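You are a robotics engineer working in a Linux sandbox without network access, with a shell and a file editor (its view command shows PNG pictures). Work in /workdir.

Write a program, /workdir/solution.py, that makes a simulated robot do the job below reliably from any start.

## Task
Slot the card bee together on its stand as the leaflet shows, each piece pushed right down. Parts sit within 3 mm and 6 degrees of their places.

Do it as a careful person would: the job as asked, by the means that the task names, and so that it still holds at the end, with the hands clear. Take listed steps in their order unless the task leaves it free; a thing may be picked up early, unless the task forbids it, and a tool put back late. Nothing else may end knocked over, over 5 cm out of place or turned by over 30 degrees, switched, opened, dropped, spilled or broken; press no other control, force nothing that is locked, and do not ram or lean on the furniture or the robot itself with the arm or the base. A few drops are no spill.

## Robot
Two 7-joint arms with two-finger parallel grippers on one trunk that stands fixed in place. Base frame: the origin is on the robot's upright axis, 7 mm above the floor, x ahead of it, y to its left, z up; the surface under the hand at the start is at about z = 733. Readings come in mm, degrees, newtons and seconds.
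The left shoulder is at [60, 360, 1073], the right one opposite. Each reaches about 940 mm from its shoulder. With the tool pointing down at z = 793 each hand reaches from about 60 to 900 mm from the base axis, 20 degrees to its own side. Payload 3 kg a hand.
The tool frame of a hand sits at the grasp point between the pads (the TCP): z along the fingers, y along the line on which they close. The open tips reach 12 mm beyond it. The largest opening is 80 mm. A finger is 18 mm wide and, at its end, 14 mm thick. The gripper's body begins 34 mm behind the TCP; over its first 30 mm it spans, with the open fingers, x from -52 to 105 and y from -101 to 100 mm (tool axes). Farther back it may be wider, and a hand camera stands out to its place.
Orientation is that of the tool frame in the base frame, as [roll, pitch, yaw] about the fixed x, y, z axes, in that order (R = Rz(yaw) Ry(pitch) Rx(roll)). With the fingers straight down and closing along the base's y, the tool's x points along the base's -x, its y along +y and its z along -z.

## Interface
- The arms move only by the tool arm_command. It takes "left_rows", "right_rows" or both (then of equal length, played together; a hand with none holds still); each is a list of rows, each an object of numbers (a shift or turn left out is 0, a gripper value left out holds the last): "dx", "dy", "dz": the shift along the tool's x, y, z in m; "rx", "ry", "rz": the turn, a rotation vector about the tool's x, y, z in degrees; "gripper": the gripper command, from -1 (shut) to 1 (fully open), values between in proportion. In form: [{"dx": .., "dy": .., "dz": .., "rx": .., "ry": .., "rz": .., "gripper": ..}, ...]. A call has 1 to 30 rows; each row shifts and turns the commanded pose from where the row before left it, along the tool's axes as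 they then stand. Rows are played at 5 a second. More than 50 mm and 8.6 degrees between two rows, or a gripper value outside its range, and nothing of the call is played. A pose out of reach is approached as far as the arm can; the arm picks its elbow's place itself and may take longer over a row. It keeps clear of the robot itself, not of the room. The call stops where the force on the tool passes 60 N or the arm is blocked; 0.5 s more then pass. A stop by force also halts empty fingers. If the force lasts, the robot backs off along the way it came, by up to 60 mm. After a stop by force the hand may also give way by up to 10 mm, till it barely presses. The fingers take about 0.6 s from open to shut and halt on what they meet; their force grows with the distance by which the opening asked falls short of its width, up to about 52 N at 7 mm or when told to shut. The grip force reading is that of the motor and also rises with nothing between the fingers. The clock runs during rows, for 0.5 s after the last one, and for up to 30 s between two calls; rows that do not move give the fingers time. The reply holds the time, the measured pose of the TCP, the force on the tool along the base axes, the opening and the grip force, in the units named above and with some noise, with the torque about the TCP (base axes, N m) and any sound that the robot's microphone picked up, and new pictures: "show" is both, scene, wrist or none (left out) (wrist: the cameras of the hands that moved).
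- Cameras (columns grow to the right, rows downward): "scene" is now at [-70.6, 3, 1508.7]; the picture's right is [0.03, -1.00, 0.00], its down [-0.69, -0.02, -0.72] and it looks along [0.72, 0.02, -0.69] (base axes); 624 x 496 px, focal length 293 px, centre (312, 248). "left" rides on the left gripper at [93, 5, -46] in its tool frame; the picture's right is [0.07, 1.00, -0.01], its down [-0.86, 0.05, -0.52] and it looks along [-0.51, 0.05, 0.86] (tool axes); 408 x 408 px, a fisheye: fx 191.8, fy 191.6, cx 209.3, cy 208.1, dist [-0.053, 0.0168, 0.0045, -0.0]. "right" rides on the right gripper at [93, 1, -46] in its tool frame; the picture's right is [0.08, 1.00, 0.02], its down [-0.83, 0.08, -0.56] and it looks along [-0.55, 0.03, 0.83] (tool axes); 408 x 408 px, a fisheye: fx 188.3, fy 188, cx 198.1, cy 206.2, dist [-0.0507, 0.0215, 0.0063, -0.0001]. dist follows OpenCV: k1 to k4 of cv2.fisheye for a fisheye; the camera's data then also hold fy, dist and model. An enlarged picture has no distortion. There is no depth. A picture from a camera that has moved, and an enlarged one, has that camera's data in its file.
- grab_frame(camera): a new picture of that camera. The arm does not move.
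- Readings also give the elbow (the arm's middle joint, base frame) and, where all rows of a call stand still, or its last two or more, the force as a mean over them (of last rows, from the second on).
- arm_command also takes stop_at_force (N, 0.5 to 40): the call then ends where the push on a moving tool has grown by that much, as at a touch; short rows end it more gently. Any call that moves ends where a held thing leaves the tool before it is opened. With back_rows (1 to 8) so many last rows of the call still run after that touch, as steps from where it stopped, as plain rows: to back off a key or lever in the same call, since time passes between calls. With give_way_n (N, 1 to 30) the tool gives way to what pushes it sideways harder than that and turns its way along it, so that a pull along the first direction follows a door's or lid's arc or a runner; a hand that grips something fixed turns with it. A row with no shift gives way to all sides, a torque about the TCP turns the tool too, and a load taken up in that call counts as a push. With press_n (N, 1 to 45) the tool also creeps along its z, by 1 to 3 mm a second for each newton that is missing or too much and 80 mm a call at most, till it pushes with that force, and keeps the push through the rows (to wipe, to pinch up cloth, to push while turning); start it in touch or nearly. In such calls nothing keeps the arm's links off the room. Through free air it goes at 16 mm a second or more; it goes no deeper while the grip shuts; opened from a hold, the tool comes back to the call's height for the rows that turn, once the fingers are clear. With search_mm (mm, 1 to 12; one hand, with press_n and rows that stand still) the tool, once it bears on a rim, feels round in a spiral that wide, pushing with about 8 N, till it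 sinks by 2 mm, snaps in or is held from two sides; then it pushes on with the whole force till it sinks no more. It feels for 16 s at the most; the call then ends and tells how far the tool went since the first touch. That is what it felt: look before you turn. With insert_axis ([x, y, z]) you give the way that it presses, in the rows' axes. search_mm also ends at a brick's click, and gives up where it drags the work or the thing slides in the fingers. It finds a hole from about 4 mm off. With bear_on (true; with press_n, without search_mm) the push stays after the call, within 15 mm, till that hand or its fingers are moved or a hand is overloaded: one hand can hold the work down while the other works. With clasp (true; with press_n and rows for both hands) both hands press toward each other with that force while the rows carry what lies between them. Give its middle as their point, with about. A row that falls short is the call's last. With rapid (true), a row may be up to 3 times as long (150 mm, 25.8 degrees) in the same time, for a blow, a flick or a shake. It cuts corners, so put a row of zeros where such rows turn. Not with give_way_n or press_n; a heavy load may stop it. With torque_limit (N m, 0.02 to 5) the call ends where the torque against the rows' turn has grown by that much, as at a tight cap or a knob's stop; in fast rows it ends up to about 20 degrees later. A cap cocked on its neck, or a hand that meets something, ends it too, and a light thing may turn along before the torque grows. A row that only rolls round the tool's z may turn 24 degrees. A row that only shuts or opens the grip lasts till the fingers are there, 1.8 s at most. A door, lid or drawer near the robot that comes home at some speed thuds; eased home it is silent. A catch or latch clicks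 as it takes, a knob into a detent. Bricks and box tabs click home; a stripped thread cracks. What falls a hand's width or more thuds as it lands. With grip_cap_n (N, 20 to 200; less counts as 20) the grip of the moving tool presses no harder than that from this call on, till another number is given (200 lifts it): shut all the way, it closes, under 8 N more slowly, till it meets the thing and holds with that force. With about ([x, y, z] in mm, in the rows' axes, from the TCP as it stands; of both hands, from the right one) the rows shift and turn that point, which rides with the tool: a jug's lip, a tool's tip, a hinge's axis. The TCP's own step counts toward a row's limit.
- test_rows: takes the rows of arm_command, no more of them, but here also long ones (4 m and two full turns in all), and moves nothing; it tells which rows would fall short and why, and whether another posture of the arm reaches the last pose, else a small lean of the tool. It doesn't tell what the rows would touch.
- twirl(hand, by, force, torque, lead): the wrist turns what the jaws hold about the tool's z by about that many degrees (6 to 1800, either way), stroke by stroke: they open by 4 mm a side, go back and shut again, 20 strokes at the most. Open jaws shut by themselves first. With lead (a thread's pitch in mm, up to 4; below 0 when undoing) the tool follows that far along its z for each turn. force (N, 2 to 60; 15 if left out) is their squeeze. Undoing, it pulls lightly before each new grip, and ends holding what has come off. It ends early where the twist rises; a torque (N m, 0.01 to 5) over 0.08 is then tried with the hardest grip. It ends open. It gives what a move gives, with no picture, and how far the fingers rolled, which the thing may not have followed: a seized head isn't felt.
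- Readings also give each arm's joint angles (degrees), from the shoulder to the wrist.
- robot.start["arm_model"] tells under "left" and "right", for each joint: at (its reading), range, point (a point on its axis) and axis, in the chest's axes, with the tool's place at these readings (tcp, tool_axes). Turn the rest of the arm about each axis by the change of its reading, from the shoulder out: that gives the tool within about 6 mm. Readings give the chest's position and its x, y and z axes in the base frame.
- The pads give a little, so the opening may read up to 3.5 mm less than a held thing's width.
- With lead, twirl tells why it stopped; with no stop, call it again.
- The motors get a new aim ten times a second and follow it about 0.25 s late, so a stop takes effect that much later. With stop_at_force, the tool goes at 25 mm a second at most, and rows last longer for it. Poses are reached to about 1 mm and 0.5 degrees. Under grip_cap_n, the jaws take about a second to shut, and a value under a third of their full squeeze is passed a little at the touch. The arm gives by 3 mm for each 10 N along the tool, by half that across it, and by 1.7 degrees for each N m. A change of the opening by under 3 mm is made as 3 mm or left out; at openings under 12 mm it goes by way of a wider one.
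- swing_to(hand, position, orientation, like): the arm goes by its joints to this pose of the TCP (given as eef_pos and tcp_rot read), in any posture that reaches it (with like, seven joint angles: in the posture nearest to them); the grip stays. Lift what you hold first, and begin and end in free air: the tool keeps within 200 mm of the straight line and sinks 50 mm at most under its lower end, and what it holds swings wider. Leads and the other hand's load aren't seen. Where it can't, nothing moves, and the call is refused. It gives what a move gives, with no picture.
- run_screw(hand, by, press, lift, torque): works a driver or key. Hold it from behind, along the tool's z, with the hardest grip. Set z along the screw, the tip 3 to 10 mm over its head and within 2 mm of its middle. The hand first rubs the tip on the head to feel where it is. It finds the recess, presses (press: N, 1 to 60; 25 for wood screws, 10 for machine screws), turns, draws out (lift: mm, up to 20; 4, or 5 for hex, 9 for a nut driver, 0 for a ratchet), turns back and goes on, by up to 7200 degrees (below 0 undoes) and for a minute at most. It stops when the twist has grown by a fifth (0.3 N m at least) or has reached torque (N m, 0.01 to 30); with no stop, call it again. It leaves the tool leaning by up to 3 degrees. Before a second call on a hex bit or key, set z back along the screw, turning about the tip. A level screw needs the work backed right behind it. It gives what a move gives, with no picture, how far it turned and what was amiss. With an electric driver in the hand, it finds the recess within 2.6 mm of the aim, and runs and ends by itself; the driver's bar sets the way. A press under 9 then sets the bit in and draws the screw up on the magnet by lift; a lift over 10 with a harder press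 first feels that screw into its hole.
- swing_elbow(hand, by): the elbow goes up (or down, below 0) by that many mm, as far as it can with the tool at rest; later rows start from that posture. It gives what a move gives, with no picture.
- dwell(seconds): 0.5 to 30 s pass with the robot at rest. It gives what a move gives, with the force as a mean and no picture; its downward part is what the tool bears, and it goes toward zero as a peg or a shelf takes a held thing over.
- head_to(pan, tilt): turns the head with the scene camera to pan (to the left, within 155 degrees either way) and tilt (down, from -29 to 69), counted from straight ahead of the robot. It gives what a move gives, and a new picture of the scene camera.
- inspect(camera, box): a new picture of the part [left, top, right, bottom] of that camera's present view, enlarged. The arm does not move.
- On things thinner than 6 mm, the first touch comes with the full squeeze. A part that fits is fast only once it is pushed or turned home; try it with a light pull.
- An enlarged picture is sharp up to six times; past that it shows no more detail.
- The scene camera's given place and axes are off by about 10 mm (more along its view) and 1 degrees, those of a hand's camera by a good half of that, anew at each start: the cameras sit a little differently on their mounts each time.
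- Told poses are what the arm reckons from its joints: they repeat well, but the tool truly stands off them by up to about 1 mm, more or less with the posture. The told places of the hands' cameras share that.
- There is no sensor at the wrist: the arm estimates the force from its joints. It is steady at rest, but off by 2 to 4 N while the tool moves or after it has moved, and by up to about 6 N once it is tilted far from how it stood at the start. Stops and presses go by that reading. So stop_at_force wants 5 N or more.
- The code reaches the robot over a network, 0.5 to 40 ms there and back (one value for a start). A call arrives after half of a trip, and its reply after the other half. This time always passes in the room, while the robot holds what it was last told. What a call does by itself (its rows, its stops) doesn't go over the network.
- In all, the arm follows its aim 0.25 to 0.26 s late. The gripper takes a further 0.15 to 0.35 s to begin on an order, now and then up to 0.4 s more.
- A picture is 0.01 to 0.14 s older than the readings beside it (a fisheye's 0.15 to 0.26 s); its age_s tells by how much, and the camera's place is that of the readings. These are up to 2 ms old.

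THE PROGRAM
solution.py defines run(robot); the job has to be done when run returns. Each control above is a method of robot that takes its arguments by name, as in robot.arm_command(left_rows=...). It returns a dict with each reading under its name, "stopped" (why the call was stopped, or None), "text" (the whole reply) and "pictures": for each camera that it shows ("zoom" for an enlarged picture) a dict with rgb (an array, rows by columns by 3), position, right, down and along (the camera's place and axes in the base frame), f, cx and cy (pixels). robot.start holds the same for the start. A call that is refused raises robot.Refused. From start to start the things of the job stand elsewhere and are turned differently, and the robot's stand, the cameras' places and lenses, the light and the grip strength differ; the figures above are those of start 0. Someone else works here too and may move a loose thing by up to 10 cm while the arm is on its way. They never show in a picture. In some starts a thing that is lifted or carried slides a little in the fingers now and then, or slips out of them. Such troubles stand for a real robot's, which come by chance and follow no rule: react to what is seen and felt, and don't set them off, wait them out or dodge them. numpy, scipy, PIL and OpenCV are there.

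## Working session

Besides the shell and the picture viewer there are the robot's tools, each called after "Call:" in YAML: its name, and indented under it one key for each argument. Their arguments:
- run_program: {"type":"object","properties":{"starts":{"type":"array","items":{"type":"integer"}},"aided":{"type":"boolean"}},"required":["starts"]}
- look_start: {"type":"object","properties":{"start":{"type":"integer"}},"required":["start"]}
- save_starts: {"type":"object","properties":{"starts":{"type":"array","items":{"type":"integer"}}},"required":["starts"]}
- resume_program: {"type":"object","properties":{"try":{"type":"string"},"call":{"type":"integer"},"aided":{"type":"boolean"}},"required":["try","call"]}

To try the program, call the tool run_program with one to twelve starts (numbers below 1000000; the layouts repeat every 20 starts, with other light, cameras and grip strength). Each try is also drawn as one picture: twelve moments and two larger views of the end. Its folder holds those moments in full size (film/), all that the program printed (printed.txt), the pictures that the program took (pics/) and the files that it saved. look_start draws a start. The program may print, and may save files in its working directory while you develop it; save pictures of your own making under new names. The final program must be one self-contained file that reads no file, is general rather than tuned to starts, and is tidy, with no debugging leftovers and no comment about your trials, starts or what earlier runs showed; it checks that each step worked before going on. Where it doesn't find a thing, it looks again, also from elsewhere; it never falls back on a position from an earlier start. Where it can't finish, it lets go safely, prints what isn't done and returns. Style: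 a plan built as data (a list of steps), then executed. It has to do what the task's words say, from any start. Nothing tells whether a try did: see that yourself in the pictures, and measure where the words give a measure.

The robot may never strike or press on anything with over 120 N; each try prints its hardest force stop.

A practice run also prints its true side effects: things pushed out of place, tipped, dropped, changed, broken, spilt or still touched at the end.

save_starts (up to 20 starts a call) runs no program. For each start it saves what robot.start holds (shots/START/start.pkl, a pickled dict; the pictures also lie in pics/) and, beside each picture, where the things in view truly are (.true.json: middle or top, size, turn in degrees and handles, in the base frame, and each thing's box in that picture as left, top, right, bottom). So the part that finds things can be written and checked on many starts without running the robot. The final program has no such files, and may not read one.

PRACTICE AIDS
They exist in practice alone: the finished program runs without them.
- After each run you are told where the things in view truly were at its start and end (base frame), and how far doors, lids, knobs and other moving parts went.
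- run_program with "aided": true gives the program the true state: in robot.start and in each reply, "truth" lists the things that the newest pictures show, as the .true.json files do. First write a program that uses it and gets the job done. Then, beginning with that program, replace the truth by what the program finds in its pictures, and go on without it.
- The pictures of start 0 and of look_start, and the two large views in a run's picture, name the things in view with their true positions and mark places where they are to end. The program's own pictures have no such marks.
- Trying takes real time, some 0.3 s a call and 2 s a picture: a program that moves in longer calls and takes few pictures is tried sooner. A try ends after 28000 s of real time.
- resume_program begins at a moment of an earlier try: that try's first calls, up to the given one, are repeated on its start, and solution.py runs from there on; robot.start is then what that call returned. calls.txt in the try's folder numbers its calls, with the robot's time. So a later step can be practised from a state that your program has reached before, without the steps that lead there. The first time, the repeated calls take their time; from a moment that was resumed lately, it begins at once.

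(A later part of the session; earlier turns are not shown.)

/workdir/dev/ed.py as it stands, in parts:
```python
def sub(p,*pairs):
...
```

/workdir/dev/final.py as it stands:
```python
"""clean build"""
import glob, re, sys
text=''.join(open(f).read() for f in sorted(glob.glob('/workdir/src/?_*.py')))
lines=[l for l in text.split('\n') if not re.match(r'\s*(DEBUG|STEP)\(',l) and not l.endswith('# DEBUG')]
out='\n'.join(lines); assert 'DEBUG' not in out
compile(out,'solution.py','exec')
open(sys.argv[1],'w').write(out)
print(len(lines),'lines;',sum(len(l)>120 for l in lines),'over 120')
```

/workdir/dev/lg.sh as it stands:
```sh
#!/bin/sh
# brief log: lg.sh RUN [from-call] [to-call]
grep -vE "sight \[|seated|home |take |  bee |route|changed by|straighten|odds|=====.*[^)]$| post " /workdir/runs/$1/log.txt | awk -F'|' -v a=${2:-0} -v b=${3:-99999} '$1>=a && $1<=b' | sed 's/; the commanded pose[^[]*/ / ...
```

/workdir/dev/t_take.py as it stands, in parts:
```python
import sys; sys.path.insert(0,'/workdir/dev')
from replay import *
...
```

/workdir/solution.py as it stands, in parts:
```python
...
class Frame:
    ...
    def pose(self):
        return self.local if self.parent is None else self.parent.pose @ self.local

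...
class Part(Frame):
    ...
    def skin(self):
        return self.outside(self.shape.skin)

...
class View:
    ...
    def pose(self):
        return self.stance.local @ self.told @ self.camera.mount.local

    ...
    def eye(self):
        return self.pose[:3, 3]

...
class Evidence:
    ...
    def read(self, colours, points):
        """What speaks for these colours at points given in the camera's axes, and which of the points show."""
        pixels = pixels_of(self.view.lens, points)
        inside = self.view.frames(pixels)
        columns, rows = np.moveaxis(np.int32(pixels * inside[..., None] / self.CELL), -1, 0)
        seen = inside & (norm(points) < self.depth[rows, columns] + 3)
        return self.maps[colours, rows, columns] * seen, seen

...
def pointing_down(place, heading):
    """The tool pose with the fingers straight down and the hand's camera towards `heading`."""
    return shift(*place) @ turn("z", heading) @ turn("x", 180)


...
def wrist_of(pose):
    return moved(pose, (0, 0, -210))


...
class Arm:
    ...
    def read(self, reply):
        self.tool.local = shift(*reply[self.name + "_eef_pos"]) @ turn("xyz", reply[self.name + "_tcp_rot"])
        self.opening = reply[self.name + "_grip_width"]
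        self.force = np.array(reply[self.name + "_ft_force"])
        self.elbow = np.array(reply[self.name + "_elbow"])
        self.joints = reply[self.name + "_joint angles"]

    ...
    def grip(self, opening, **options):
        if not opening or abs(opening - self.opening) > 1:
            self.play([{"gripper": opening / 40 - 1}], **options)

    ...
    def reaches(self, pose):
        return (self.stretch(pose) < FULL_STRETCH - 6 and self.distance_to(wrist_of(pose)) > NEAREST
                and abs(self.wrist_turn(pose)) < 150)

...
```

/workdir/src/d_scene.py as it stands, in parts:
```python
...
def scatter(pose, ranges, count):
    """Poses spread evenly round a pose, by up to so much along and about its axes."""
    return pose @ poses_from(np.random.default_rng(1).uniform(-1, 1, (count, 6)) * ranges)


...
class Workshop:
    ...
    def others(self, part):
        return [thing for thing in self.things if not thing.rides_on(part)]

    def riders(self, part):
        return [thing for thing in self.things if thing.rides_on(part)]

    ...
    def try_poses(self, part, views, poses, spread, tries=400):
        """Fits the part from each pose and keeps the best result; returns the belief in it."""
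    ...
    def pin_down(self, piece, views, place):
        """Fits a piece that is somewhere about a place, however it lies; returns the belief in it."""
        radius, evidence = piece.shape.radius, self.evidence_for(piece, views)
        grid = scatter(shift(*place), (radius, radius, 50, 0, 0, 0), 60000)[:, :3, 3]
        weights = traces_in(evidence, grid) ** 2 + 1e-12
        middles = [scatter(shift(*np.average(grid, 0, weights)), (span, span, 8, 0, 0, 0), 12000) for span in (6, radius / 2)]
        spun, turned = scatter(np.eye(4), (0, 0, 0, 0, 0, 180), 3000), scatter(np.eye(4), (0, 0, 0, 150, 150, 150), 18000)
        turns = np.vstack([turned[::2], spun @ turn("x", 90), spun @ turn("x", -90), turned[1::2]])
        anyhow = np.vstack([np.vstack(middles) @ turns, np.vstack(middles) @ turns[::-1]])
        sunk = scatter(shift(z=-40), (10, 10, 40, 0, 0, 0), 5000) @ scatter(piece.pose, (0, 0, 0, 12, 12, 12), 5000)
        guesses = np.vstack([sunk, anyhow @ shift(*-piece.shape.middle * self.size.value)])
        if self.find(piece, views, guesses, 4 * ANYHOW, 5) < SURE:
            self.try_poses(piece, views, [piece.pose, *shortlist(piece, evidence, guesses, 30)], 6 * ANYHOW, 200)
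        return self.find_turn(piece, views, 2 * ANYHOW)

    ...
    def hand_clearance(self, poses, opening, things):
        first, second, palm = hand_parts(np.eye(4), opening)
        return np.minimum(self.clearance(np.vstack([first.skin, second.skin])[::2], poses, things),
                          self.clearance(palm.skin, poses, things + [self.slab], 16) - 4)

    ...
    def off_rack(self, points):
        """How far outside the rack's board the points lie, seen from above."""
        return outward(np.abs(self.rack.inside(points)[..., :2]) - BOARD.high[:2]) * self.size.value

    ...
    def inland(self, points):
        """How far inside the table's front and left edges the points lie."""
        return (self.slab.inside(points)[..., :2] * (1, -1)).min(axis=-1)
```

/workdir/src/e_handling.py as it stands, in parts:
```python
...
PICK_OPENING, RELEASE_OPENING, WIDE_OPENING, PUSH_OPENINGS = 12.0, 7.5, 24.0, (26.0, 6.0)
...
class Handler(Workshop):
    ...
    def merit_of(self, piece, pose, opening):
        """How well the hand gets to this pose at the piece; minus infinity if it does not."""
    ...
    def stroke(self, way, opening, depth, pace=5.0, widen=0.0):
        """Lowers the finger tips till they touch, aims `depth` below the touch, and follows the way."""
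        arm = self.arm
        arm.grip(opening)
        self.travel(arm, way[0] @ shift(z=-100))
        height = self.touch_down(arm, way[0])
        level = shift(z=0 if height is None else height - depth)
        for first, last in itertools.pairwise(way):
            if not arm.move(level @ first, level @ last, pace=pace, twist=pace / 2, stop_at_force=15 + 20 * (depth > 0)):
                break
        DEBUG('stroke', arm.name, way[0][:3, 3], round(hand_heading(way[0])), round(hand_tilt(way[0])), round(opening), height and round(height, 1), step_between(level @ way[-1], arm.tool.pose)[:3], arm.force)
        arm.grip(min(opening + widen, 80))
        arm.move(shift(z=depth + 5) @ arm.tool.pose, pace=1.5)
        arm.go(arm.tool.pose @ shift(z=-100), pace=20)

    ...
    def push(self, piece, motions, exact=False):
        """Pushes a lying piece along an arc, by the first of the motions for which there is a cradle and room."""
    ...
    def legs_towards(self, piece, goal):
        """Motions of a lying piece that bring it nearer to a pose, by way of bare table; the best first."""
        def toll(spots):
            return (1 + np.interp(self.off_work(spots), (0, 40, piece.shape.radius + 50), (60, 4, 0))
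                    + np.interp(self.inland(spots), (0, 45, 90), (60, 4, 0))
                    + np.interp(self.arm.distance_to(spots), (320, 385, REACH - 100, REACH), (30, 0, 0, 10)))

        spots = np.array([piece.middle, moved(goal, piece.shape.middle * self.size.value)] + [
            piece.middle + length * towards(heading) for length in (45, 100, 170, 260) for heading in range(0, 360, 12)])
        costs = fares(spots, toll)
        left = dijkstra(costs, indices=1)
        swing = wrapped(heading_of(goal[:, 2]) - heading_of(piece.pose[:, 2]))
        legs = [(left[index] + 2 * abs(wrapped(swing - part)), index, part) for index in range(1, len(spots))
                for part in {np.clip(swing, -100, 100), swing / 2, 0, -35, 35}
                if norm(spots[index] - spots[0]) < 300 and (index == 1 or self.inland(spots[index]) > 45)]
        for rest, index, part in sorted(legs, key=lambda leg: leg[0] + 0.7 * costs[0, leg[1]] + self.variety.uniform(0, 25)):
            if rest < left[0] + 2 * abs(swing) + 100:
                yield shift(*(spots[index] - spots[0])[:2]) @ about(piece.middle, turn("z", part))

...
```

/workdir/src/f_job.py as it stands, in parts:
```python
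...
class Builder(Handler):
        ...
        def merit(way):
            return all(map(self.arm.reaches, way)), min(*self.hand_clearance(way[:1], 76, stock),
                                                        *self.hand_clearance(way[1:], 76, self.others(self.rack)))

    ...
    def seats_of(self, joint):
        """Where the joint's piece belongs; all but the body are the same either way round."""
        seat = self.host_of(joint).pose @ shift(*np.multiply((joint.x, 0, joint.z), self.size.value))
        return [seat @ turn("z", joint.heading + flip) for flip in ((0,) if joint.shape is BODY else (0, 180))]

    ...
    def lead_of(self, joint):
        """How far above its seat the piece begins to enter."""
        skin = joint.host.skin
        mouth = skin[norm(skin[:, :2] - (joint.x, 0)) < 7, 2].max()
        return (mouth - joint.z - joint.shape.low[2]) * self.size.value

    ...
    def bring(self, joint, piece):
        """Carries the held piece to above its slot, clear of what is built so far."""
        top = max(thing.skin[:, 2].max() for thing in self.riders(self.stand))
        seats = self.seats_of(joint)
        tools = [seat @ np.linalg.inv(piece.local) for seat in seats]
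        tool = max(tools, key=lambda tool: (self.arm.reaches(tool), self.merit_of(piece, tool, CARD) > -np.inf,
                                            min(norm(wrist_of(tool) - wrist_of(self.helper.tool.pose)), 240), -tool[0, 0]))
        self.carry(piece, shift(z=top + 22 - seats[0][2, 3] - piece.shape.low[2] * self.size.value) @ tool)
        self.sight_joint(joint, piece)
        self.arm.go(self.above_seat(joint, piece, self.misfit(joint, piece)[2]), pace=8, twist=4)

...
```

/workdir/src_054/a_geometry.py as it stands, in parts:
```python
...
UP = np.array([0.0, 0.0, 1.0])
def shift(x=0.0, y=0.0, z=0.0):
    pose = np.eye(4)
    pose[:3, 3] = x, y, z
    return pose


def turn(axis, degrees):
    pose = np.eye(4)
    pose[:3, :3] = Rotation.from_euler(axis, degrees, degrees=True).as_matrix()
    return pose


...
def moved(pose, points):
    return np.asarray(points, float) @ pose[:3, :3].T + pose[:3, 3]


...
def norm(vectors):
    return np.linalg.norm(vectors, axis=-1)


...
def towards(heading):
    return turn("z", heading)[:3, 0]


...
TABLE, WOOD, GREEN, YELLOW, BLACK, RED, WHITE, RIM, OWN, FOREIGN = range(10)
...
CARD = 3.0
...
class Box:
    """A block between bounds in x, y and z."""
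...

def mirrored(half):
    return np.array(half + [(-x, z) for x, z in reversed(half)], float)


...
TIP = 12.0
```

```bash
cd /workdir; sh dev/lg.sh 058_start804 | grep -v -E "refind" | head -100
```

```text
4|1s ! arm_command {} left hand out of reach, approached as far as the arm can: row 2 (row 2: the arm would meet the robot's body; short by 6.0 mm and 0.0 degrees) left joints allo
45|47s seek body [416. 408. 740.9] [388.4 428.2 740.1] [-0, 0, 1.0] 0.8772980570793152 [d003]
56|64s seek feeler piece [704. 424. 740.9] [696.3 428.3 739.9] [-0, 0, 1.0] 0.8477528095245361 [d004]
71|72s edge (0, -1, 0) [-0.1 1. 0. 0. 0. -0.1] [d006]
71|72s miss [210.8 111.8 -49.8] 2.2
71|72s push body [388.4 428.2 739.4] [433.4 428.2 739.4] -50
84|85s stroke left [401. 469.2 751.4] -117 0 43 -2.4 [-0.1 0.4 0. ] [-1.3 -0.4 -1.6]
90|88s lying [ 3.8 -5.5 3.7] 0.89 [d007]
90|88s miss [152.6 110.1 -3.7] -50.7
90|88s push body [431.1 423.3 739.4] [570. 491.3 739.4] -2
100|103s stroke left [469.4 442.7 751.4] -163 0 43 -2.5 [-0.4 0.3 -0.2] [-1.4 -0.7 -1.4]
106|106s lying [ 3.6 -3.3 2. ] 0.88 [d008]
106|106s miss [ 5.2 78.3 -3.8] -71.6
106|106s push body [567.4 488. 739.4] [546.3 550.2 739.4] -4
115|116s stroke left [581.8 420.1 751.4] 107 0 16 -2.4 [-0.5 0.2 0.1] [-1.5 -0.9 -0.2]
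121|120s lying [-2.6 -0.6 -0.4] 0.87 [d009]
121|120s miss [ 7.8 12.5 0.5] -10.4
121|120s push body [549. 550. 739.4] [546. 564.7 739.4] 1
129|127s stroke left [558.3 481.2 751.4] 103 0 16 -2.6 [ 0.8 0.2 -0.1] [-1.6 -0.2 -0.5]
135|130s lying [ 0.3 -0.2 -0.1] 0.86 [d010]
135|130s miss [ 8.1 -1.9 0.1] 3.0
166|177s sink [ 0.4 0.1 2. 0. 0.1 -0.3]
176|188s END k 1.008 z 737.9 slab [394.9 589.9 737.9] -6.8 cpu 31
```

```bash
cd /workdir; python dev/final.py /tmp/final.py; awk 'length>120 {print FILENAME": "FNR": "$0}' src/*.py | grep -v "DEBUG"
```

```text
2397 lines; 17 over 120
src/a_geometry.py: 337: LINK = Shape("arm", Box((-75, 75), (-75, 75), (-70, 200), WHITE, 100), Box((-75, 75), (-75, 75), (200, 470), BLACK, 100))
src/d_scene.py: 171:         self.try_poses(piece, views, [piece.pose @ turn("y", angle) for angle in angles], spread + (0, 0, 0, 0, 5, 0), 40)
src/d_scene.py: 323:         sights = [(self.rack, view) for view in rack_views] + [(self.stand, view) for view in stand_views + scene_views[1:]]
src/d_scene.py: 384:         middles = [scatter(shift(*np.average(grid, 0, weights)), (span, span, 8, 0, 0, 0), 12000) for span in (6, radius / 2)]
src/d_scene.py: 385:         spun, turned = scatter(np.eye(4), (0, 0, 0, 0, 0, 180), 3000), scatter(np.eye(4), (0, 0, 0, 150, 150, 150), 18000)
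src/e_handling.py: 104:         return [shift(*np.multiply((x, 0, grip.above), self.size.value)) @ turn("y", lean) @ pointing_down(TIP * UP, flip)
src/e_handling.py: 111:         room = self.hand_clearance([pose @ shift(z=-back) for back in (0, 12, 30, 60)], opening, self.others(piece)).min()
src/e_handling.py: 131:                 options.append((merit + max(self.merit_of(piece, seat @ hold, RELEASE_OPENING) for seat in seats), hold))
src/e_handling.py: 303:             if not arm.move(level @ first, level @ last, pace=pace, twist=pace / 2, stop_at_force=15 + 20 * (depth > 0)):
src/e_handling.py: 355:             piece.middle + length * towards(heading) for length in (45, 100, 170, 260) for heading in range(0, 360, 12)])
src/e_handling.py: 362:         for rest, index, part in sorted(legs, key=lambda leg: leg[0] + 0.7 * costs[0, leg[1]] + self.variety.uniform(0, 25)):
src/e_handling.py: 441:                 view = self.push(piece, [aim @ turn("y", -share * miss[4]) @ np.linalg.inv(pose) for share in (1, 0.5, 0)],
src/f_job.py: 53:                 costs = (np.maximum(0, 260 - self.inland(sites[:, :3, 3])) + np.maximum(0, 130 - gaps) + 999 * (gaps < 85)
src/f_job.py: 123:         detour = max(0, 100 - self.off_rack(np.linspace(self.stand.place, site[:3, 3], 9)[2:]).min()) * self.rack.pose[:3, 0]
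src/f_job.py: 125:                    and arm.move(*(shift(z=4) @ pose @ hold for pose in (shift(*2 * detour) @ halfway, site)), pace=20, twist=5))
src/f_job.py: 192:         return piece in self.things and norm(miss[:2]) < 10 and abs(miss[2]) < self.lead_of(joint) - 5 and norm(miss[3:]) < 25
src/f_job.py: 227:                                             min(norm(wrist_of(tool) - wrist_of(self.helper.tool.pose)), 240), -tool[0, 0]))
```

```bash
cd /workdir; cat > /tmp/e.py <<'EOF'
import sys; sys.path.insert(0,'/workdir/dev')
from ed import sub
sub('a_geometry.py',
'''WHITE, 100), Box((-75, 75), (-75, 75), (200, 470), BLACK, 100))''',
'''WHITE, 100),
             Box((-75, 75), (-75, 75), (200, 470), BLACK, 100))''')
sub('d_scene.py',
'''        self.try_poses(piece, views, [piece.pose @ turn("y", angle) for angle in angles], spread + (0, 0, 0, 0, 5, 0), 40)
''',
'''        poses = [piece.pose @ turn("y", angle) for angle in angles]
        self.try_poses(piece, views, poses, spread + (0, 0, 0, 0, 5, 0), 40)
''',
'''        sights = [(self.rack, view) for view in rack_views] + [(self.stand, view) for view in stand_views + scene_views[1:]]
''',
'''        sights = [*itertools.product([self.rack], rack_views),
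                  *itertools.product([self.stand], stand_views + scene_views[1:])]
''',
'''        middles = [scatter(shift(*np.average(grid, 0, weights)), (span, span, 8, 0, 0, 0), 12000) for span in (6, radius / 2)]
        spun, turned = scatter(np.eye(4), (0, 0, 0, 0, 0, 180), 3000), scatter(np.eye(4), (0, 0, 0, 150, 150, 150), 18000)
''',
'''        centre = shift(*np.average(grid, 0, weights))
        middles = np.vstack([scatter(centre, (span, span, 8, 0, 0, 0), 12000) for span in (6, radius / 2)])
        spun = scatter(np.eye(4), (0, 0, 0, 0, 0, 180), 3000)
        turned = scatter(np.eye(4), (0, 0, 0, 150, 150, 150), 18000)
''',
'''np.vstack([np.vstack(middles) @ turns, np.vstack(middles) @ turns[::-1]])''','''np.vstack([middles @ turns, middles @ turns[::-1]])''')
sub('e_handling.py',
'''        return [shift(*np.multiply((x, 0, grip.above), self.size.value)) @ turn("y", lean) @ pointing_down(TIP * UP, flip)
                for x in grip.beside for lean in leans for flip in (0, 180)]
''',
'''        spots = [np.multiply((x, 0, grip.above), self.size.value) for x in grip.beside]
        return [shift(*spot) @ turn("y", lean) @ pointing_down(TIP * UP, flip)
                for spot in spots for lean in leans for flip in (0, 180)]
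''',
'''        room = self.hand_clearance([pose @ shift(z=-back) for back in (0, 12, 30, 60)], opening, self.others(piece)).min()
''',
'''        approach = [pose @ shift(z=-back) for back in (0, 12, 30, 60)]
        room = self.hand_clearance(approach, opening, self.others(piece)).min()
''',
'''                options.append((merit + max(self.merit_of(piece, seat @ hold, RELEASE_OPENING) for seat in seats), hold))
''',
'''                merit += max(self.merit_of(piece, seat @ hold, RELEASE_OPENING) for seat in seats)
                options.append((merit, hold))
''',
'''        level = shift(z=0 if height is None else height - depth)
''',
'''        level, limit = shift(z=0 if height is None else height - depth), 35 if depth > 0 else 15
''',
'''stop_at_force=15 + 20 * (depth > 0)):''','''stop_at_force=limit):''',
'''        spots = np.array([piece.middle, moved(goal, piece.shape.middle * self.size.value)] + [
            piece.middle + length * towards(heading) for length in (45, 100, 170, 260) for heading in range(0, 360, 12)])
''',
'''        star = [length * towards(heading) for length in (45, 100, 170, 260) for heading in range(0, 360, 12)]
        spots = np.vstack([piece.middle, moved(goal, piece.shape.middle * self.size.value), piece.middle + star])
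''',
'''        for rest, index, part in sorted(legs, key=lambda leg: leg[0] + 0.7 * costs[0, leg[1]] + self.variety.uniform(0, 25)):
''',
'''        legs.sort(key=lambda leg: leg[0] + 0.7 * costs[0, leg[1]] + self.variety.uniform(0, 25))
        for rest, index, part in legs:
''',
'''                view = self.push(piece, [aim @ turn("y", -share * miss[4]) @ np.linalg.inv(pose) for share in (1, 0.5, 0)],
                                 exact=gap < 2)
''',
'''                motions = [aim @ turn("y", -share * miss[4]) @ np.linalg.inv(pose) for share in (1, 0.5, 0)]
                view = self.push(piece, motions, exact=gap < 2)
''')
sub('f_job.py',
'''                costs = (np.maximum(0, 260 - self.inland(sites[:, :3, 3])) + np.maximum(0, 130 - gaps) + 999 * (gaps < 85)
                         + 999 * (sites''',
'''                costs = (np.maximum(0, 260 - self.inland(sites[:, :3, 3])) + np.maximum(0, 130 - gaps)
                         + 999 * (gaps < 85) + 999 * (sites''',
'''        detour = max(0, 100 - self.off_rack(np.linspace(self.stand.place, site[:3, 3], 9)[2:]).min()) * self.rack.pose[:3, 0]
''',
'''        lack = max(0, 100 - self.off_rack(np.linspace(self.stand.place, site[:3, 3], 9)[2:]).min())
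        detour = shift(*2 * lack * self.rack.pose[:3, 0]) @ halfway
''',
'''for pose in (shift(*2 * detour) @ halfway, site)), pace=20, twist=5))''','''for pose in (detour, site)), pace=20, twist=5))''',
'''        return piece in self.things and norm(miss[:2]) < 10 and abs(miss[2]) < self.lead_of(joint) - 5 and norm(miss[3:]) < 25
''',
'''        return (piece in self.things and norm(miss[:2]) < 10 and norm(miss[3:]) < 25
                and abs(miss[2]) < self.lead_of(joint) - 5)
''',
'''        top = max(thing.skin[:, 2].max() for thing in self.riders(self.stand))
        seats = self.seats_of(joint)
        tools = [seat @ np.linalg.inv(piece.local) for seat in seats]
        tool = max(tools, key=lambda tool: (self.arm.reaches(tool), self.merit_of(piece, tool, CARD) > -np.inf,
                                            min(norm(wrist_of(tool) - wrist_of(self.helper.tool.pose)), 240), -tool[0, 0]))
''',
'''        def merit(tool):
            return (self.arm.reaches(tool), self.merit_of(piece, tool, CARD) > -np.inf,
                    min(norm(wrist_of(tool) - wrist_of(self.helper.tool.pose)), 240), -tool[0, 0])

        top = max(thing.skin[:, 2].max() for thing in self.riders(self.stand))
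        seats = self.seats_of(joint)
        tool = max((seat @ np.linalg.inv(piece.local) for seat in seats), key=merit)
''')
EOF
python /tmp/e.py; python dev/final.py solution.py; cat > dev/lint.py <<'EOF'
import ast,sys,re,builtins
src=open(sys.argv[1]).read(); t=ast.parse(src)
words=re.findall(r'[A-Za-z_]\w*',src)
from collections import Counter
c=Counter(words)
for n in ast.walk(t):
    if isinstance(n,(ast.FunctionDef,ast.ClassDef)) and c[n.name]<2 and n.name!='run': print('unused def',n.name)
    if isinstance(n,(ast.Import,ast.ImportFrom)):
        for a in n.names:
            if c[a.asname or a.name]<2: print('unused import',a.name)
top={x.id for n in t.body for x in ast.walk(n) if isinstance(n,ast.Assign) and isinstance(x,ast.Name) and isinstance(x.ctx,ast.Store)}
for x in top:
    if c[x]<2: print('unused global',x)
top|={n.name for n in t.body if hasattr(n,'name')}|{a.asname or a.name for n in t.body if hasattr(n,'names') for a in n.names}|set(dir(builtins))
def funcs(body):
    for n in body:
        if isinstance(n,ast.FunctionDef): yield n
        elif isinstance(n,ast.ClassDef): yield from funcs(n.body)
for f in funcs(t.body):
    st={x.id for x in ast.walk(f) if isinstance(x,ast.Name) and isinstance(x.ctx,ast.Store)}|{x.arg for x in ast.walk(f) if isinstance(x,ast.arg)}|{x.name for x in ast.walk(f) if isinstance(x,(ast.FunctionDef,ast.ExceptHandler)) and x is not f}
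    ld={x.id for x in ast.walk(f) if isinstance(x,ast.Name) and isinstance(x.ctx,ast.Load)}
    if st-ld-{'_','self',None}: print(f.name,'unused',st-ld-{'_','self'})
    if ld-st-top: print(f.name,'undefined',ld-st-top)
attrs=Counter(x.attr for x in ast.walk(t) if isinstance(x,ast.Attribute) and isinstance(x.ctx,ast.Load))
for x in ast.walk(t):
    if isinstance(x,ast.Attribute) and isinstance(x.ctx,ast.Store) and not attrs[x.attr]: print('attr never read',x.attr)
EOF
python dev/lint.py solution.py; cp solution.py tmp/clean_059.py; cp -r src src_059
```

```text
2410 lines; 0 over 120
unused def oblong
```

```bash
cd /workdir; cat > /tmp/e.py <<'EOF'
import sys; sys.path.insert(0,'/workdir/dev')
from ed import sub
sub('a_geometry.py',('def oblong','def mirrored'),'')
EOF
python /tmp/e.py; python dev/final.py solution.py; python dev/lint.py solution.py; cp solution.py tmp/clean_059.py; cp src/* src_059/; python -c "import solution"
```

```text
2406 lines; 0 over 120
```

Call:
run_program:
  starts: [900,901,902,903,904,905,906,907,908,909]

```text
start 900: the program ran to its end; ended at 597 s after 437 calls; force stops 0; side effects: none; picture: runs/059_start900/film.png
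truly, at the start (base frame, mm): bee stand middle [772.0, -199.0, 748.0], turned -87.0 degrees; card bee body middle [773.0, 155.0, 782.0], turned -80.0 degrees; small black card disc middle [597.0, 191.0, 764.0], turned 106.0 degrees; yellow card disc middle [620.0, 110.0, 770.0], turned 106.0 degrees; large black card disc middle [608.0, 150.0, 774.0], turned 106.0 degrees; yellow card disc middle [643.0, 28.0, 770.0], turned 106.0 degrees; small black card disc middle [638.0, 57.0, 764.0], turned 113.0 degrees; card wing middle [690.0, 198.0, 779.0], turned -74.0 degrees; card wing middle [711.0, 121.0, 779.0], turned -74.0 degrees; card feeler piece middle [717.0, 16.0, 770.0], turned -79.0 degrees; bee parts rack middle [679.0, 112.0, 744.0], turned -74.0 degrees; bee leaflet middle [988.0, -88.0, 866.0], turned -85.0 degrees
truly, at the end (base frame, mm): bee stand middle [491.0, -190.0, 748.0], turned -65.0 degrees; card bee body middle [491.0, -189.0, 788.0], turned -65.0 degrees; small black card disc middle [477.0, -159.0, 805.0], turned -65.0 degrees; yellow card disc middle [486.0, -180.0, 806.0], turned 115.0 degrees; large black card disc middle [496.0, -200.0, 806.0], turned 116.0 degrees; yellow card disc middle [505.0, -221.0, 806.0], turned -65.0 degrees; small black card disc middle [515.0, -241.0, 805.0], turned -65.0 degrees; card wing middle [509.0, -194.0, 851.0], turned -64.0 degrees; card wing middle [481.0, -207.0, 851.0], turned -64.0 degrees; card feeler piece middle [461.0, -125.0, 833.0], turned 115.0 degrees

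start 901: the program ran to its end; ended at 618 s after 447 calls; force stops 0; side effects: none; picture: runs/059_start901/film.png
truly, at the start (base frame, mm): bee stand middle [718.0, -176.0, 765.0], turned -139.0 degrees; card bee body middle [787.0, 164.0, 800.0], turned -77.0 degrees; small black card disc middle [617.0, 218.0, 782.0], turned 103.0 degrees; yellow card disc middle [639.0, 143.0, 788.0], turned 108.0 degrees; large black card disc middle [627.0, 176.0, 792.0], turned 103.0 degrees; yellow card disc middle [657.0, 47.0, 788.0], turned 103.0 degrees; small black card disc middle [647.0, 90.0, 782.0], turned 103.0 degrees; card wing middle [714.0, 221.0, 797.0], turned -77.0 degrees; card wing middle [733.0, 140.0, 797.0], turned -77.0 degrees; card feeler piece middle [735.0, 22.0, 787.0], turned -75.0 degrees; bee leaflet middle [956.0, -137.0, 882.0], turned -95.0 degrees; bee parts rack middle [699.0, 132.0, 761.0], turned -77.0 degrees
truly, at the end (base frame, mm): bee stand middle [502.0, -185.0, 765.0], turned -65.0 degrees; card bee body middle [502.0, -184.0, 806.0], turned -65.0 degrees; small black card disc middle [488.0, -153.0, 824.0], turned 115.0 degrees; yellow card disc middle [498.0, -174.0, 825.0], turned -65.0 degrees; large black card disc middle [507.0, -195.0, 825.0], turned 114.0 degrees; yellow card disc middle [517.0, -217.0, 825.0], turned -65.0 degrees; small black card disc middle [527.0, -238.0, 824.0], turned 115.0 degrees; card wing middle [522.0, -189.0, 871.0], turned -66.0 degrees; card wing middle [492.0, -202.0, 871.0], turned -66.0 degrees; card feeler piece middle [471.0, -117.0, 853.0], turned 112.0 degrees

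start 902: the program ran to its end; ended at 732 s after 534 calls; force stops 0; side effects: none; picture: runs/059_start902/film.png
truly, at the start (base frame, mm): bee stand middle [724.0, -183.0, 755.0], turned -76.0 degrees; card bee body middle [858.0, 87.0, 789.0], turned -105.0 degrees; small black card disc middle [734.0, 221.0, 771.0], turned 72.0 degrees; yellow card disc middle [707.0, 139.0, 777.0], turned 72.0 degrees; large black card disc middle [721.0, 180.0, 781.0], turned 72.0 degrees; yellow card disc middle [688.0, 65.0, 777.0], turned 67.0 degrees; small black card disc middle [692.0, 110.0, 771.0], turned 62.0 degrees; card wing middle [817.0, 174.0, 786.0], turned -108.0 degrees; card wing middle [792.0, 96.0, 786.0], turned -108.0 degrees; card feeler piece middle [744.0, 2.0, 777.0], turned 69.0 degrees; bee parts rack middle [759.0, 107.0, 751.0], turned -108.0 degrees
truly, at the end (base frame, mm): bee stand middle [592.0, -94.0, 755.0], turned -64.0 degrees; card bee body middle [592.0, -93.0, 795.0], turned -64.0 degrees; small black card disc middle [577.0, -63.0, 813.0], turned 116.0 degrees; yellow card disc middle [587.0, -83.0, 814.0], turned 116.0 degrees; large black card disc middle [597.0, -104.0, 814.0], turned 115.0 degrees; yellow card disc middle [607.0, -125.0, 814.0], turned 116.0 degrees; small black card disc middle [617.0, -146.0, 813.0], turned 116.0 degrees; card wing middle [612.0, -97.0, 860.0], turned -65.0 degrees; card wing middle [582.0, -111.0, 860.0], turned -65.0 degrees; card feeler piece middle [561.0, -28.0, 841.0], turned 114.0 degrees

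start 903: the program ran to its end; ended at 604 s after 444 calls; force stops 0; side effects: none; picture: runs/059_start903/film.png
truly, at the start (base frame, mm): bee stand middle [666.0, -46.0, 747.0], turned -93.0 degrees; card bee body middle [720.0, 213.0, 782.0], turned -92.0 degrees; small black card disc middle [572.0, 315.0, 763.0], turned 99.0 degrees; yellow card disc middle [582.0, 218.0, 770.0], turned 92.0 degrees; large black card disc middle [579.0, 250.0, 773.0], turned 84.0 degrees; yellow card disc middle [585.0, 141.0, 770.0], turned 87.0 degrees; small black card disc middle [587.0, 165.0, 763.0], turned 97.0 degrees; card wing middle [673.0, 289.0, 779.0], turned -88.0 degrees; card wing middle [676.0, 207.0, 779.0], turned -88.0 degrees; card feeler piece middle [655.0, 92.0, 769.0], turned 92.0 degrees; bee parts rack middle [642.0, 206.0, 743.0], turned -88.0 degrees
truly, at the end (base frame, mm): bee stand middle [532.0, -152.0, 747.0], turned -65.0 degrees; card bee body middle [531.0, -151.0, 787.0], turned -65.0 degrees; small black card disc middle [517.0, -120.0, 805.0], turned -65.0 degrees; yellow card disc middle [527.0, -141.0, 806.0], turned 115.0 degrees; large black card disc middle [536.0, -162.0, 806.0], turned 115.0 degrees; yellow card disc middle [546.0, -183.0, 806.0], turned 114.0 degrees; small black card disc middle [556.0, -204.0, 805.0], turned -66.0 degrees; card wing middle [551.0, -155.0, 852.0], turned -65.0 degrees; card wing middle [521.0, -169.0, 852.0], turned -65.0 degrees; card feeler piece middle [501.0, -85.0, 834.0], turned 115.0 degrees

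start 904: the program ran to its end; ended at 784 s after 517 calls; force stops 0; side effects: none; picture: runs/059_start904/film.png
truly, at the start (base frame, mm): bee stand middle [653.0, -367.0, 753.0], turned -61.0 degrees; card bee body middle [825.0, -108.0, 789.0], turned -105.0 degrees; small black card disc middle [663.0, 2.0, 770.0], turned 84.0 degrees; yellow card disc middle [654.0, -88.0, 777.0], turned 84.0 degrees; large black card disc middle [656.0, -34.0, 781.0], turned 83.0 degrees; yellow card disc middle [645.0, -179.0, 777.0], turned 84.0 degrees; small black card disc middle [649.0, -134.0, 770.0], turned -95.0 degrees; card wing middle [758.0, -27.0, 786.0], turned -96.0 degrees; card wing middle [750.0, -113.0, 786.0], turned -96.0 degrees; card feeler piece middle [709.0, -244.0, 776.0], turned 65.0 degrees; bee parts rack middle [715.0, -110.0, 749.0], turned -96.0 degrees
truly, at the end (base frame, mm): bee stand middle [481.0, -192.0, 753.0], turned -65.0 degrees; card bee body middle [481.0, -191.0, 795.0], turned -65.0 degrees; small black card disc middle [466.0, -159.0, 815.0], turned 115.0 degrees; yellow card disc middle [476.0, -181.0, 815.0], turned 115.0 degrees; large black card disc middle [486.0, -203.0, 815.0], turned 115.0 degrees; yellow card disc middle [496.0, -225.0, 815.0], turned 115.0 degrees; small black card disc middle [507.0, -247.0, 815.0], turned -65.0 degrees; card wing middle [501.0, -196.0, 863.0], turned -67.0 degrees; card wing middle [471.0, -210.0, 863.0], turned -65.0 degrees; card feeler piece middle [449.0, -122.0, 844.0], turned 114.0 degrees

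start 905: the program ran to its end; ended at 603 s after 442 calls; force stops 0; side effects: none; picture: runs/059_start905/film.png
truly, at the start (base frame, mm): bee stand middle [646.0, -96.0, 747.0], turned -96.0 degrees; card bee body middle [696.0, 231.0, 780.0], turned -76.0 degrees; small black card disc middle [542.0, 269.0, 762.0], turned 89.0 degrees; yellow card disc middle [554.0, 200.0, 769.0], turned 104.0 degrees; large black card disc middle [544.0, 241.0, 772.0], turned 104.0 degrees; yellow card disc middle [582.0, 108.0, 769.0], turned 99.0 degrees; small black card disc middle [570.0, 148.0, 762.0], turned 98.0 degrees; card wing middle [626.0, 284.0, 777.0], turned -76.0 degrees; card wing middle [644.0, 208.0, 777.0], turned -76.0 degrees; card feeler piece middle [654.0, 107.0, 768.0], turned 108.0 degrees; bee parts rack middle [613.0, 200.0, 743.0], turned -76.0 degrees; bee leaflet middle [907.0, 16.0, 864.0], turned -87.0 degrees; crimper frame middle [835.0, -133.0, 1412.0], turned -86.0 degrees
truly, at the end (base frame, mm): bee stand middle [501.0, -181.0, 747.0], turned -64.0 degrees; card bee body middle [501.0, -180.0, 786.0], turned -64.0 degrees; small black card disc middle [486.0, -151.0, 803.0], turned 116.0 degrees; yellow card disc middle [496.0, -171.0, 804.0], turned 116.0 degrees; large black card disc middle [506.0, -191.0, 804.0], turned 116.0 degrees; yellow card disc middle [516.0, -211.0, 804.0], turned -64.0 degrees; small black card disc middle [526.0, -231.0, 803.0], turned -65.0 degrees; card wing middle [520.0, -184.0, 848.0], turned -64.0 degrees; card wing middle [492.0, -198.0, 848.0], turned -64.0 degrees; card feeler piece middle [470.0, -118.0, 830.0], turned -64.0 degrees

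start 906: the program ran to its end; ended at 675 s after 483 calls; force stops 0; side effects: none; picture: runs/059_start906/film.png
truly, at the start (base frame, mm): bee stand middle [757.0, -151.0, 753.0], turned -99.0 degrees; card bee body middle [847.0, 178.0, 789.0], turned -79.0 degrees; small black card disc middle [661.0, 232.0, 770.0], turned 105.0 degrees; yellow card disc middle [684.0, 144.0, 776.0], turned 105.0 degrees; large black card disc middle [664.0, 198.0, 780.0], turned 109.0 degrees; yellow card disc middle [707.0, 57.0, 776.0], turned 105.0 degrees; small black card disc middle [695.0, 100.0, 770.0], turned 105.0 degrees; card wing middle [760.0, 237.0, 786.0], turned -75.0 degrees; card wing middle [782.0, 154.0, 786.0], turned -75.0 degrees; card feeler piece middle [787.0, 33.0, 776.0], turned -75.0 degrees; bee parts rack middle [748.0, 145.0, 749.0], turned -75.0 degrees
truly, at the end (base frame, mm): bee stand middle [613.0, -63.0, 753.0], turned -66.0 degrees; card bee body middle [612.0, -62.0, 795.0], turned -66.0 degrees; small black card disc middle [598.0, -30.0, 814.0], turned 114.0 degrees; yellow card disc middle [608.0, -52.0, 814.0], turned 114.0 degrees; large black card disc middle [618.0, -74.0, 815.0], turned 114.0 degrees; yellow card disc middle [627.0, -96.0, 814.0], turned 114.0 degrees; small black card disc middle [637.0, -118.0, 814.0], turned 114.0 degrees; card wing middle [633.0, -67.0, 862.0], turned -66.0 degrees; card wing middle [603.0, -80.0, 862.0], turned -66.0 degrees; card feeler piece middle [582.0, 7.0, 843.0], turned -66.0 degrees

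start 907: the program ran to its end; ended at 699 s after 479 calls; force stops 0; side effects: none; picture: runs/059_start907/film.png
truly, at the start (base frame, mm): bee stand middle [651.0, -301.0, 751.0], turned -99.0 degrees; card bee body middle [758.0, 7.0, 789.0], turned -94.0 degrees; small black card disc middle [598.0, 120.0, 769.0], turned 86.0 degrees; yellow card disc middle [591.0, 23.0, 776.0], turned 86.0 degrees; large black card disc middle [594.0, 72.0, 780.0], turned 86.0 degrees; yellow card disc middle [584.0, -73.0, 776.0], turned 86.0 degrees; small black card disc middle [585.0, -34.0, 769.0], turned 83.0 degrees; card wing middle [700.0, 91.0, 786.0], turned -94.0 degrees; card wing middle [693.0, 0.0, 786.0], turned -94.0 degrees; card feeler piece middle [659.0, -114.0, 775.0], turned 90.0 degrees; bee parts rack middle [656.0, 3.0, 746.0], turned -94.0 degrees; bee leaflet middle [907.0, -232.0, 866.0], turned -91.0 degrees
truly, at the end (base frame, mm): bee stand middle [472.0, -195.0, 751.0], turned -65.0 degrees; card bee body middle [472.0, -194.0, 796.0], turned -65.0 degrees; small black card disc middle [456.0, -160.0, 816.0], turned 115.0 degrees; yellow card disc middle [467.0, -183.0, 816.0], turned 115.0 degrees; large black card disc middle [478.0, -207.0, 817.0], turned 115.0 degrees; yellow card disc middle [488.0, -230.0, 816.0], turned 115.0 degrees; small black card disc middle [499.0, -253.0, 816.0], turned 115.0 degrees; card wing middle [493.0, -199.0, 867.0], turned -65.0 degrees; card wing middle [461.0, -214.0, 867.0], turned -66.0 degrees; card feeler piece middle [438.0, -121.0, 847.0], turned 115.0 degrees

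start 908: the program ran to its end; ended at 2010 s after 1177 calls; force stops 2, the hardest at 60 N; side effects: none; picture: runs/059_start908/film.png
truly, at the start (base frame, mm): bee stand middle [627.0, -340.0, 749.0], turned -56.0 degrees; card bee body middle [716.0, -77.0, 783.0], turned -103.0 degrees; small black card disc middle [594.0, 42.0, 765.0], turned 77.0 degrees; yellow card disc middle [572.0, -29.0, 771.0], turned 74.0 degrees; large black card disc middle [592.0, 6.0, 775.0], turned 77.0 degrees; yellow card disc middle [557.0, -110.0, 771.0], turned 85.0 degrees; small black card disc middle [565.0, -81.0, 765.0], turned 77.0 degrees; card wing middle [677.0, 3.0, 780.0], turned -103.0 degrees; card wing middle [659.0, -74.0, 780.0], turned -103.0 degrees; card feeler piece middle [611.0, -176.0, 771.0], turned 77.0 degrees; bee parts rack middle [627.0, -67.0, 746.0], turned -103.0 degrees; bee leaflet middle [875.0, -352.0, 867.0], turned -95.0 degrees
truly, at the end (base frame, mm): bee stand middle [441.0, -231.0, 749.0], turned -64.0 degrees; card bee body middle [441.0, -230.0, 788.0], turned -64.0 degrees; small black card disc middle [426.0, -201.0, 806.0], turned 116.0 degrees; yellow card disc middle [436.0, -221.0, 806.0], turned 116.0 degrees; large black card disc middle [446.0, -241.0, 807.0], turned -64.0 degrees; yellow card disc middle [455.0, -261.0, 806.0], turned 116.0 degrees; small black card disc middle [465.0, -281.0, 806.0], turned 116.0 degrees; card wing middle [460.0, -235.0, 851.0], turned -65.0 degrees; card wing middle [431.0, -248.0, 851.0], turned -64.0 degrees; card feeler piece middle [410.0, -167.0, 833.0], turned 114.0 degrees
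large disc onto the middle: the large black disc was not found
large disc onto the middle: the large black disc is not alone between the fingers
rear yellow disc: the yellow disc is not alone between the fingers
rear small disc: the small black disc is not where it was

start 909: the program ran to its end; ended at 576 s after 435 calls; force stops 0; side effects: none; picture: runs/059_start909/film.png
truly, at the start (base frame, mm): bee stand middle [597.0, -219.0, 763.0], turned -88.0 degrees; card bee body middle [749.0, 76.0, 798.0], turned -99.0 degrees; small black card disc middle [608.0, 200.0, 779.0], turned -101.0 degrees; yellow card disc middle [598.0, 102.0, 786.0], turned 81.0 degrees; large black card disc middle [598.0, 133.0, 789.0], turned 71.0 degrees; yellow card disc middle [585.0, 16.0, 786.0], turned 81.0 degrees; small black card disc middle [598.0, 46.0, 779.0], turned 94.0 degrees; card wing middle [702.0, 156.0, 795.0], turned -99.0 degrees; card wing middle [689.0, 74.0, 795.0], turned -99.0 degrees; card feeler piece middle [648.0, -36.0, 785.0], turned -99.0 degrees; bee parts rack middle [656.0, 79.0, 759.0], turned -99.0 degrees
truly, at the end (base frame, mm): bee stand middle [441.0, -231.0, 763.0], turned -65.0 degrees; card bee body middle [440.0, -230.0, 804.0], turned -65.0 degrees; small black card disc middle [426.0, -199.0, 822.0], turned -66.0 degrees; yellow card disc middle [436.0, -221.0, 822.0], turned 115.0 degrees; large black card disc middle [446.0, -242.0, 823.0], turned 115.0 degrees; yellow card disc middle [455.0, -263.0, 822.0], turned 115.0 degrees; small black card disc middle [465.0, -284.0, 822.0], turned 115.0 degrees; card wing middle [460.0, -235.0, 869.0], turned -65.0 degrees; card wing middle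 [431.0, -249.0, 869.0], turned -65.0 degrees; card feeler piece middle [410.0, -164.0, 850.0], turned -67.0 degrees
```

```bash
cd /workdir; cmp solution.py tmp/clean_059.py && echo same; ls runs/059_start908 runs/059_start908/film; cat runs/059_start90*/printed.txt; ls dev; cat dev/mont.py
```

```text
same
runs/059_start908:
calls.txt
film
film.png
pics
printed.txt
solution.py

runs/059_start908/film:
00_0s.png
01_56s.png
02_137s.png
03_215s.png
04_295s.png
05_482s.png
06_665s.png
07_985s.png
08_1162s.png
09_1434s.png
10_1678s.png
11_2010s.png
large disc onto the middle: the large black disc was not found
large disc onto the middle: the large black disc is not alone between the fingers
rear yellow disc: the yellow disc is not alone between the fingers
rear small disc: the small black disc is not where it was
aided1.py
base.py
bench_make.py
col_adapt.py
col_fit.py
col_make.py
col_plot.py
ed.py
final.py
harness.py
ld.py
lg.sh
lint.py
mk.sh
mont.py
r2.py
rect.py
refine.py
replay.py
res.sh
sizes.py
src_013
src_020
sv.py
t_518.py
t_809.py
t_askew.py
t_cards.py
t_col.py
t_edge.py
t_lay.py
t_lying.py
t_mem.py
t_pad.py
t_pal.py
t_push.py
t_take.py
top.py
truths.py
x_drag.py
x_inject.py
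x_res.py
x_t.py
import sys
from PIL import Image
out=sys.argv[1]; cols=int(sys.argv[2]); sc=float(sys.argv[3]); fs=sys.argv[4:]
ims=[Image.open(f).convert('RGB') for f in fs]
ims=[i.resize((int(i.width*sc),int(i.height*sc)),Image.LANCZOS) for i in ims]
w=max(i.width for i in ims);h=max(i.height for i in ims)
W=Image.new('RGB',(cols*w,((len(ims)+cols-1)//cols)*h))
for k,i in enumerate(ims): W.paste(i,((k%cols)*w,(k//cols)*h))
W.save(out)
```

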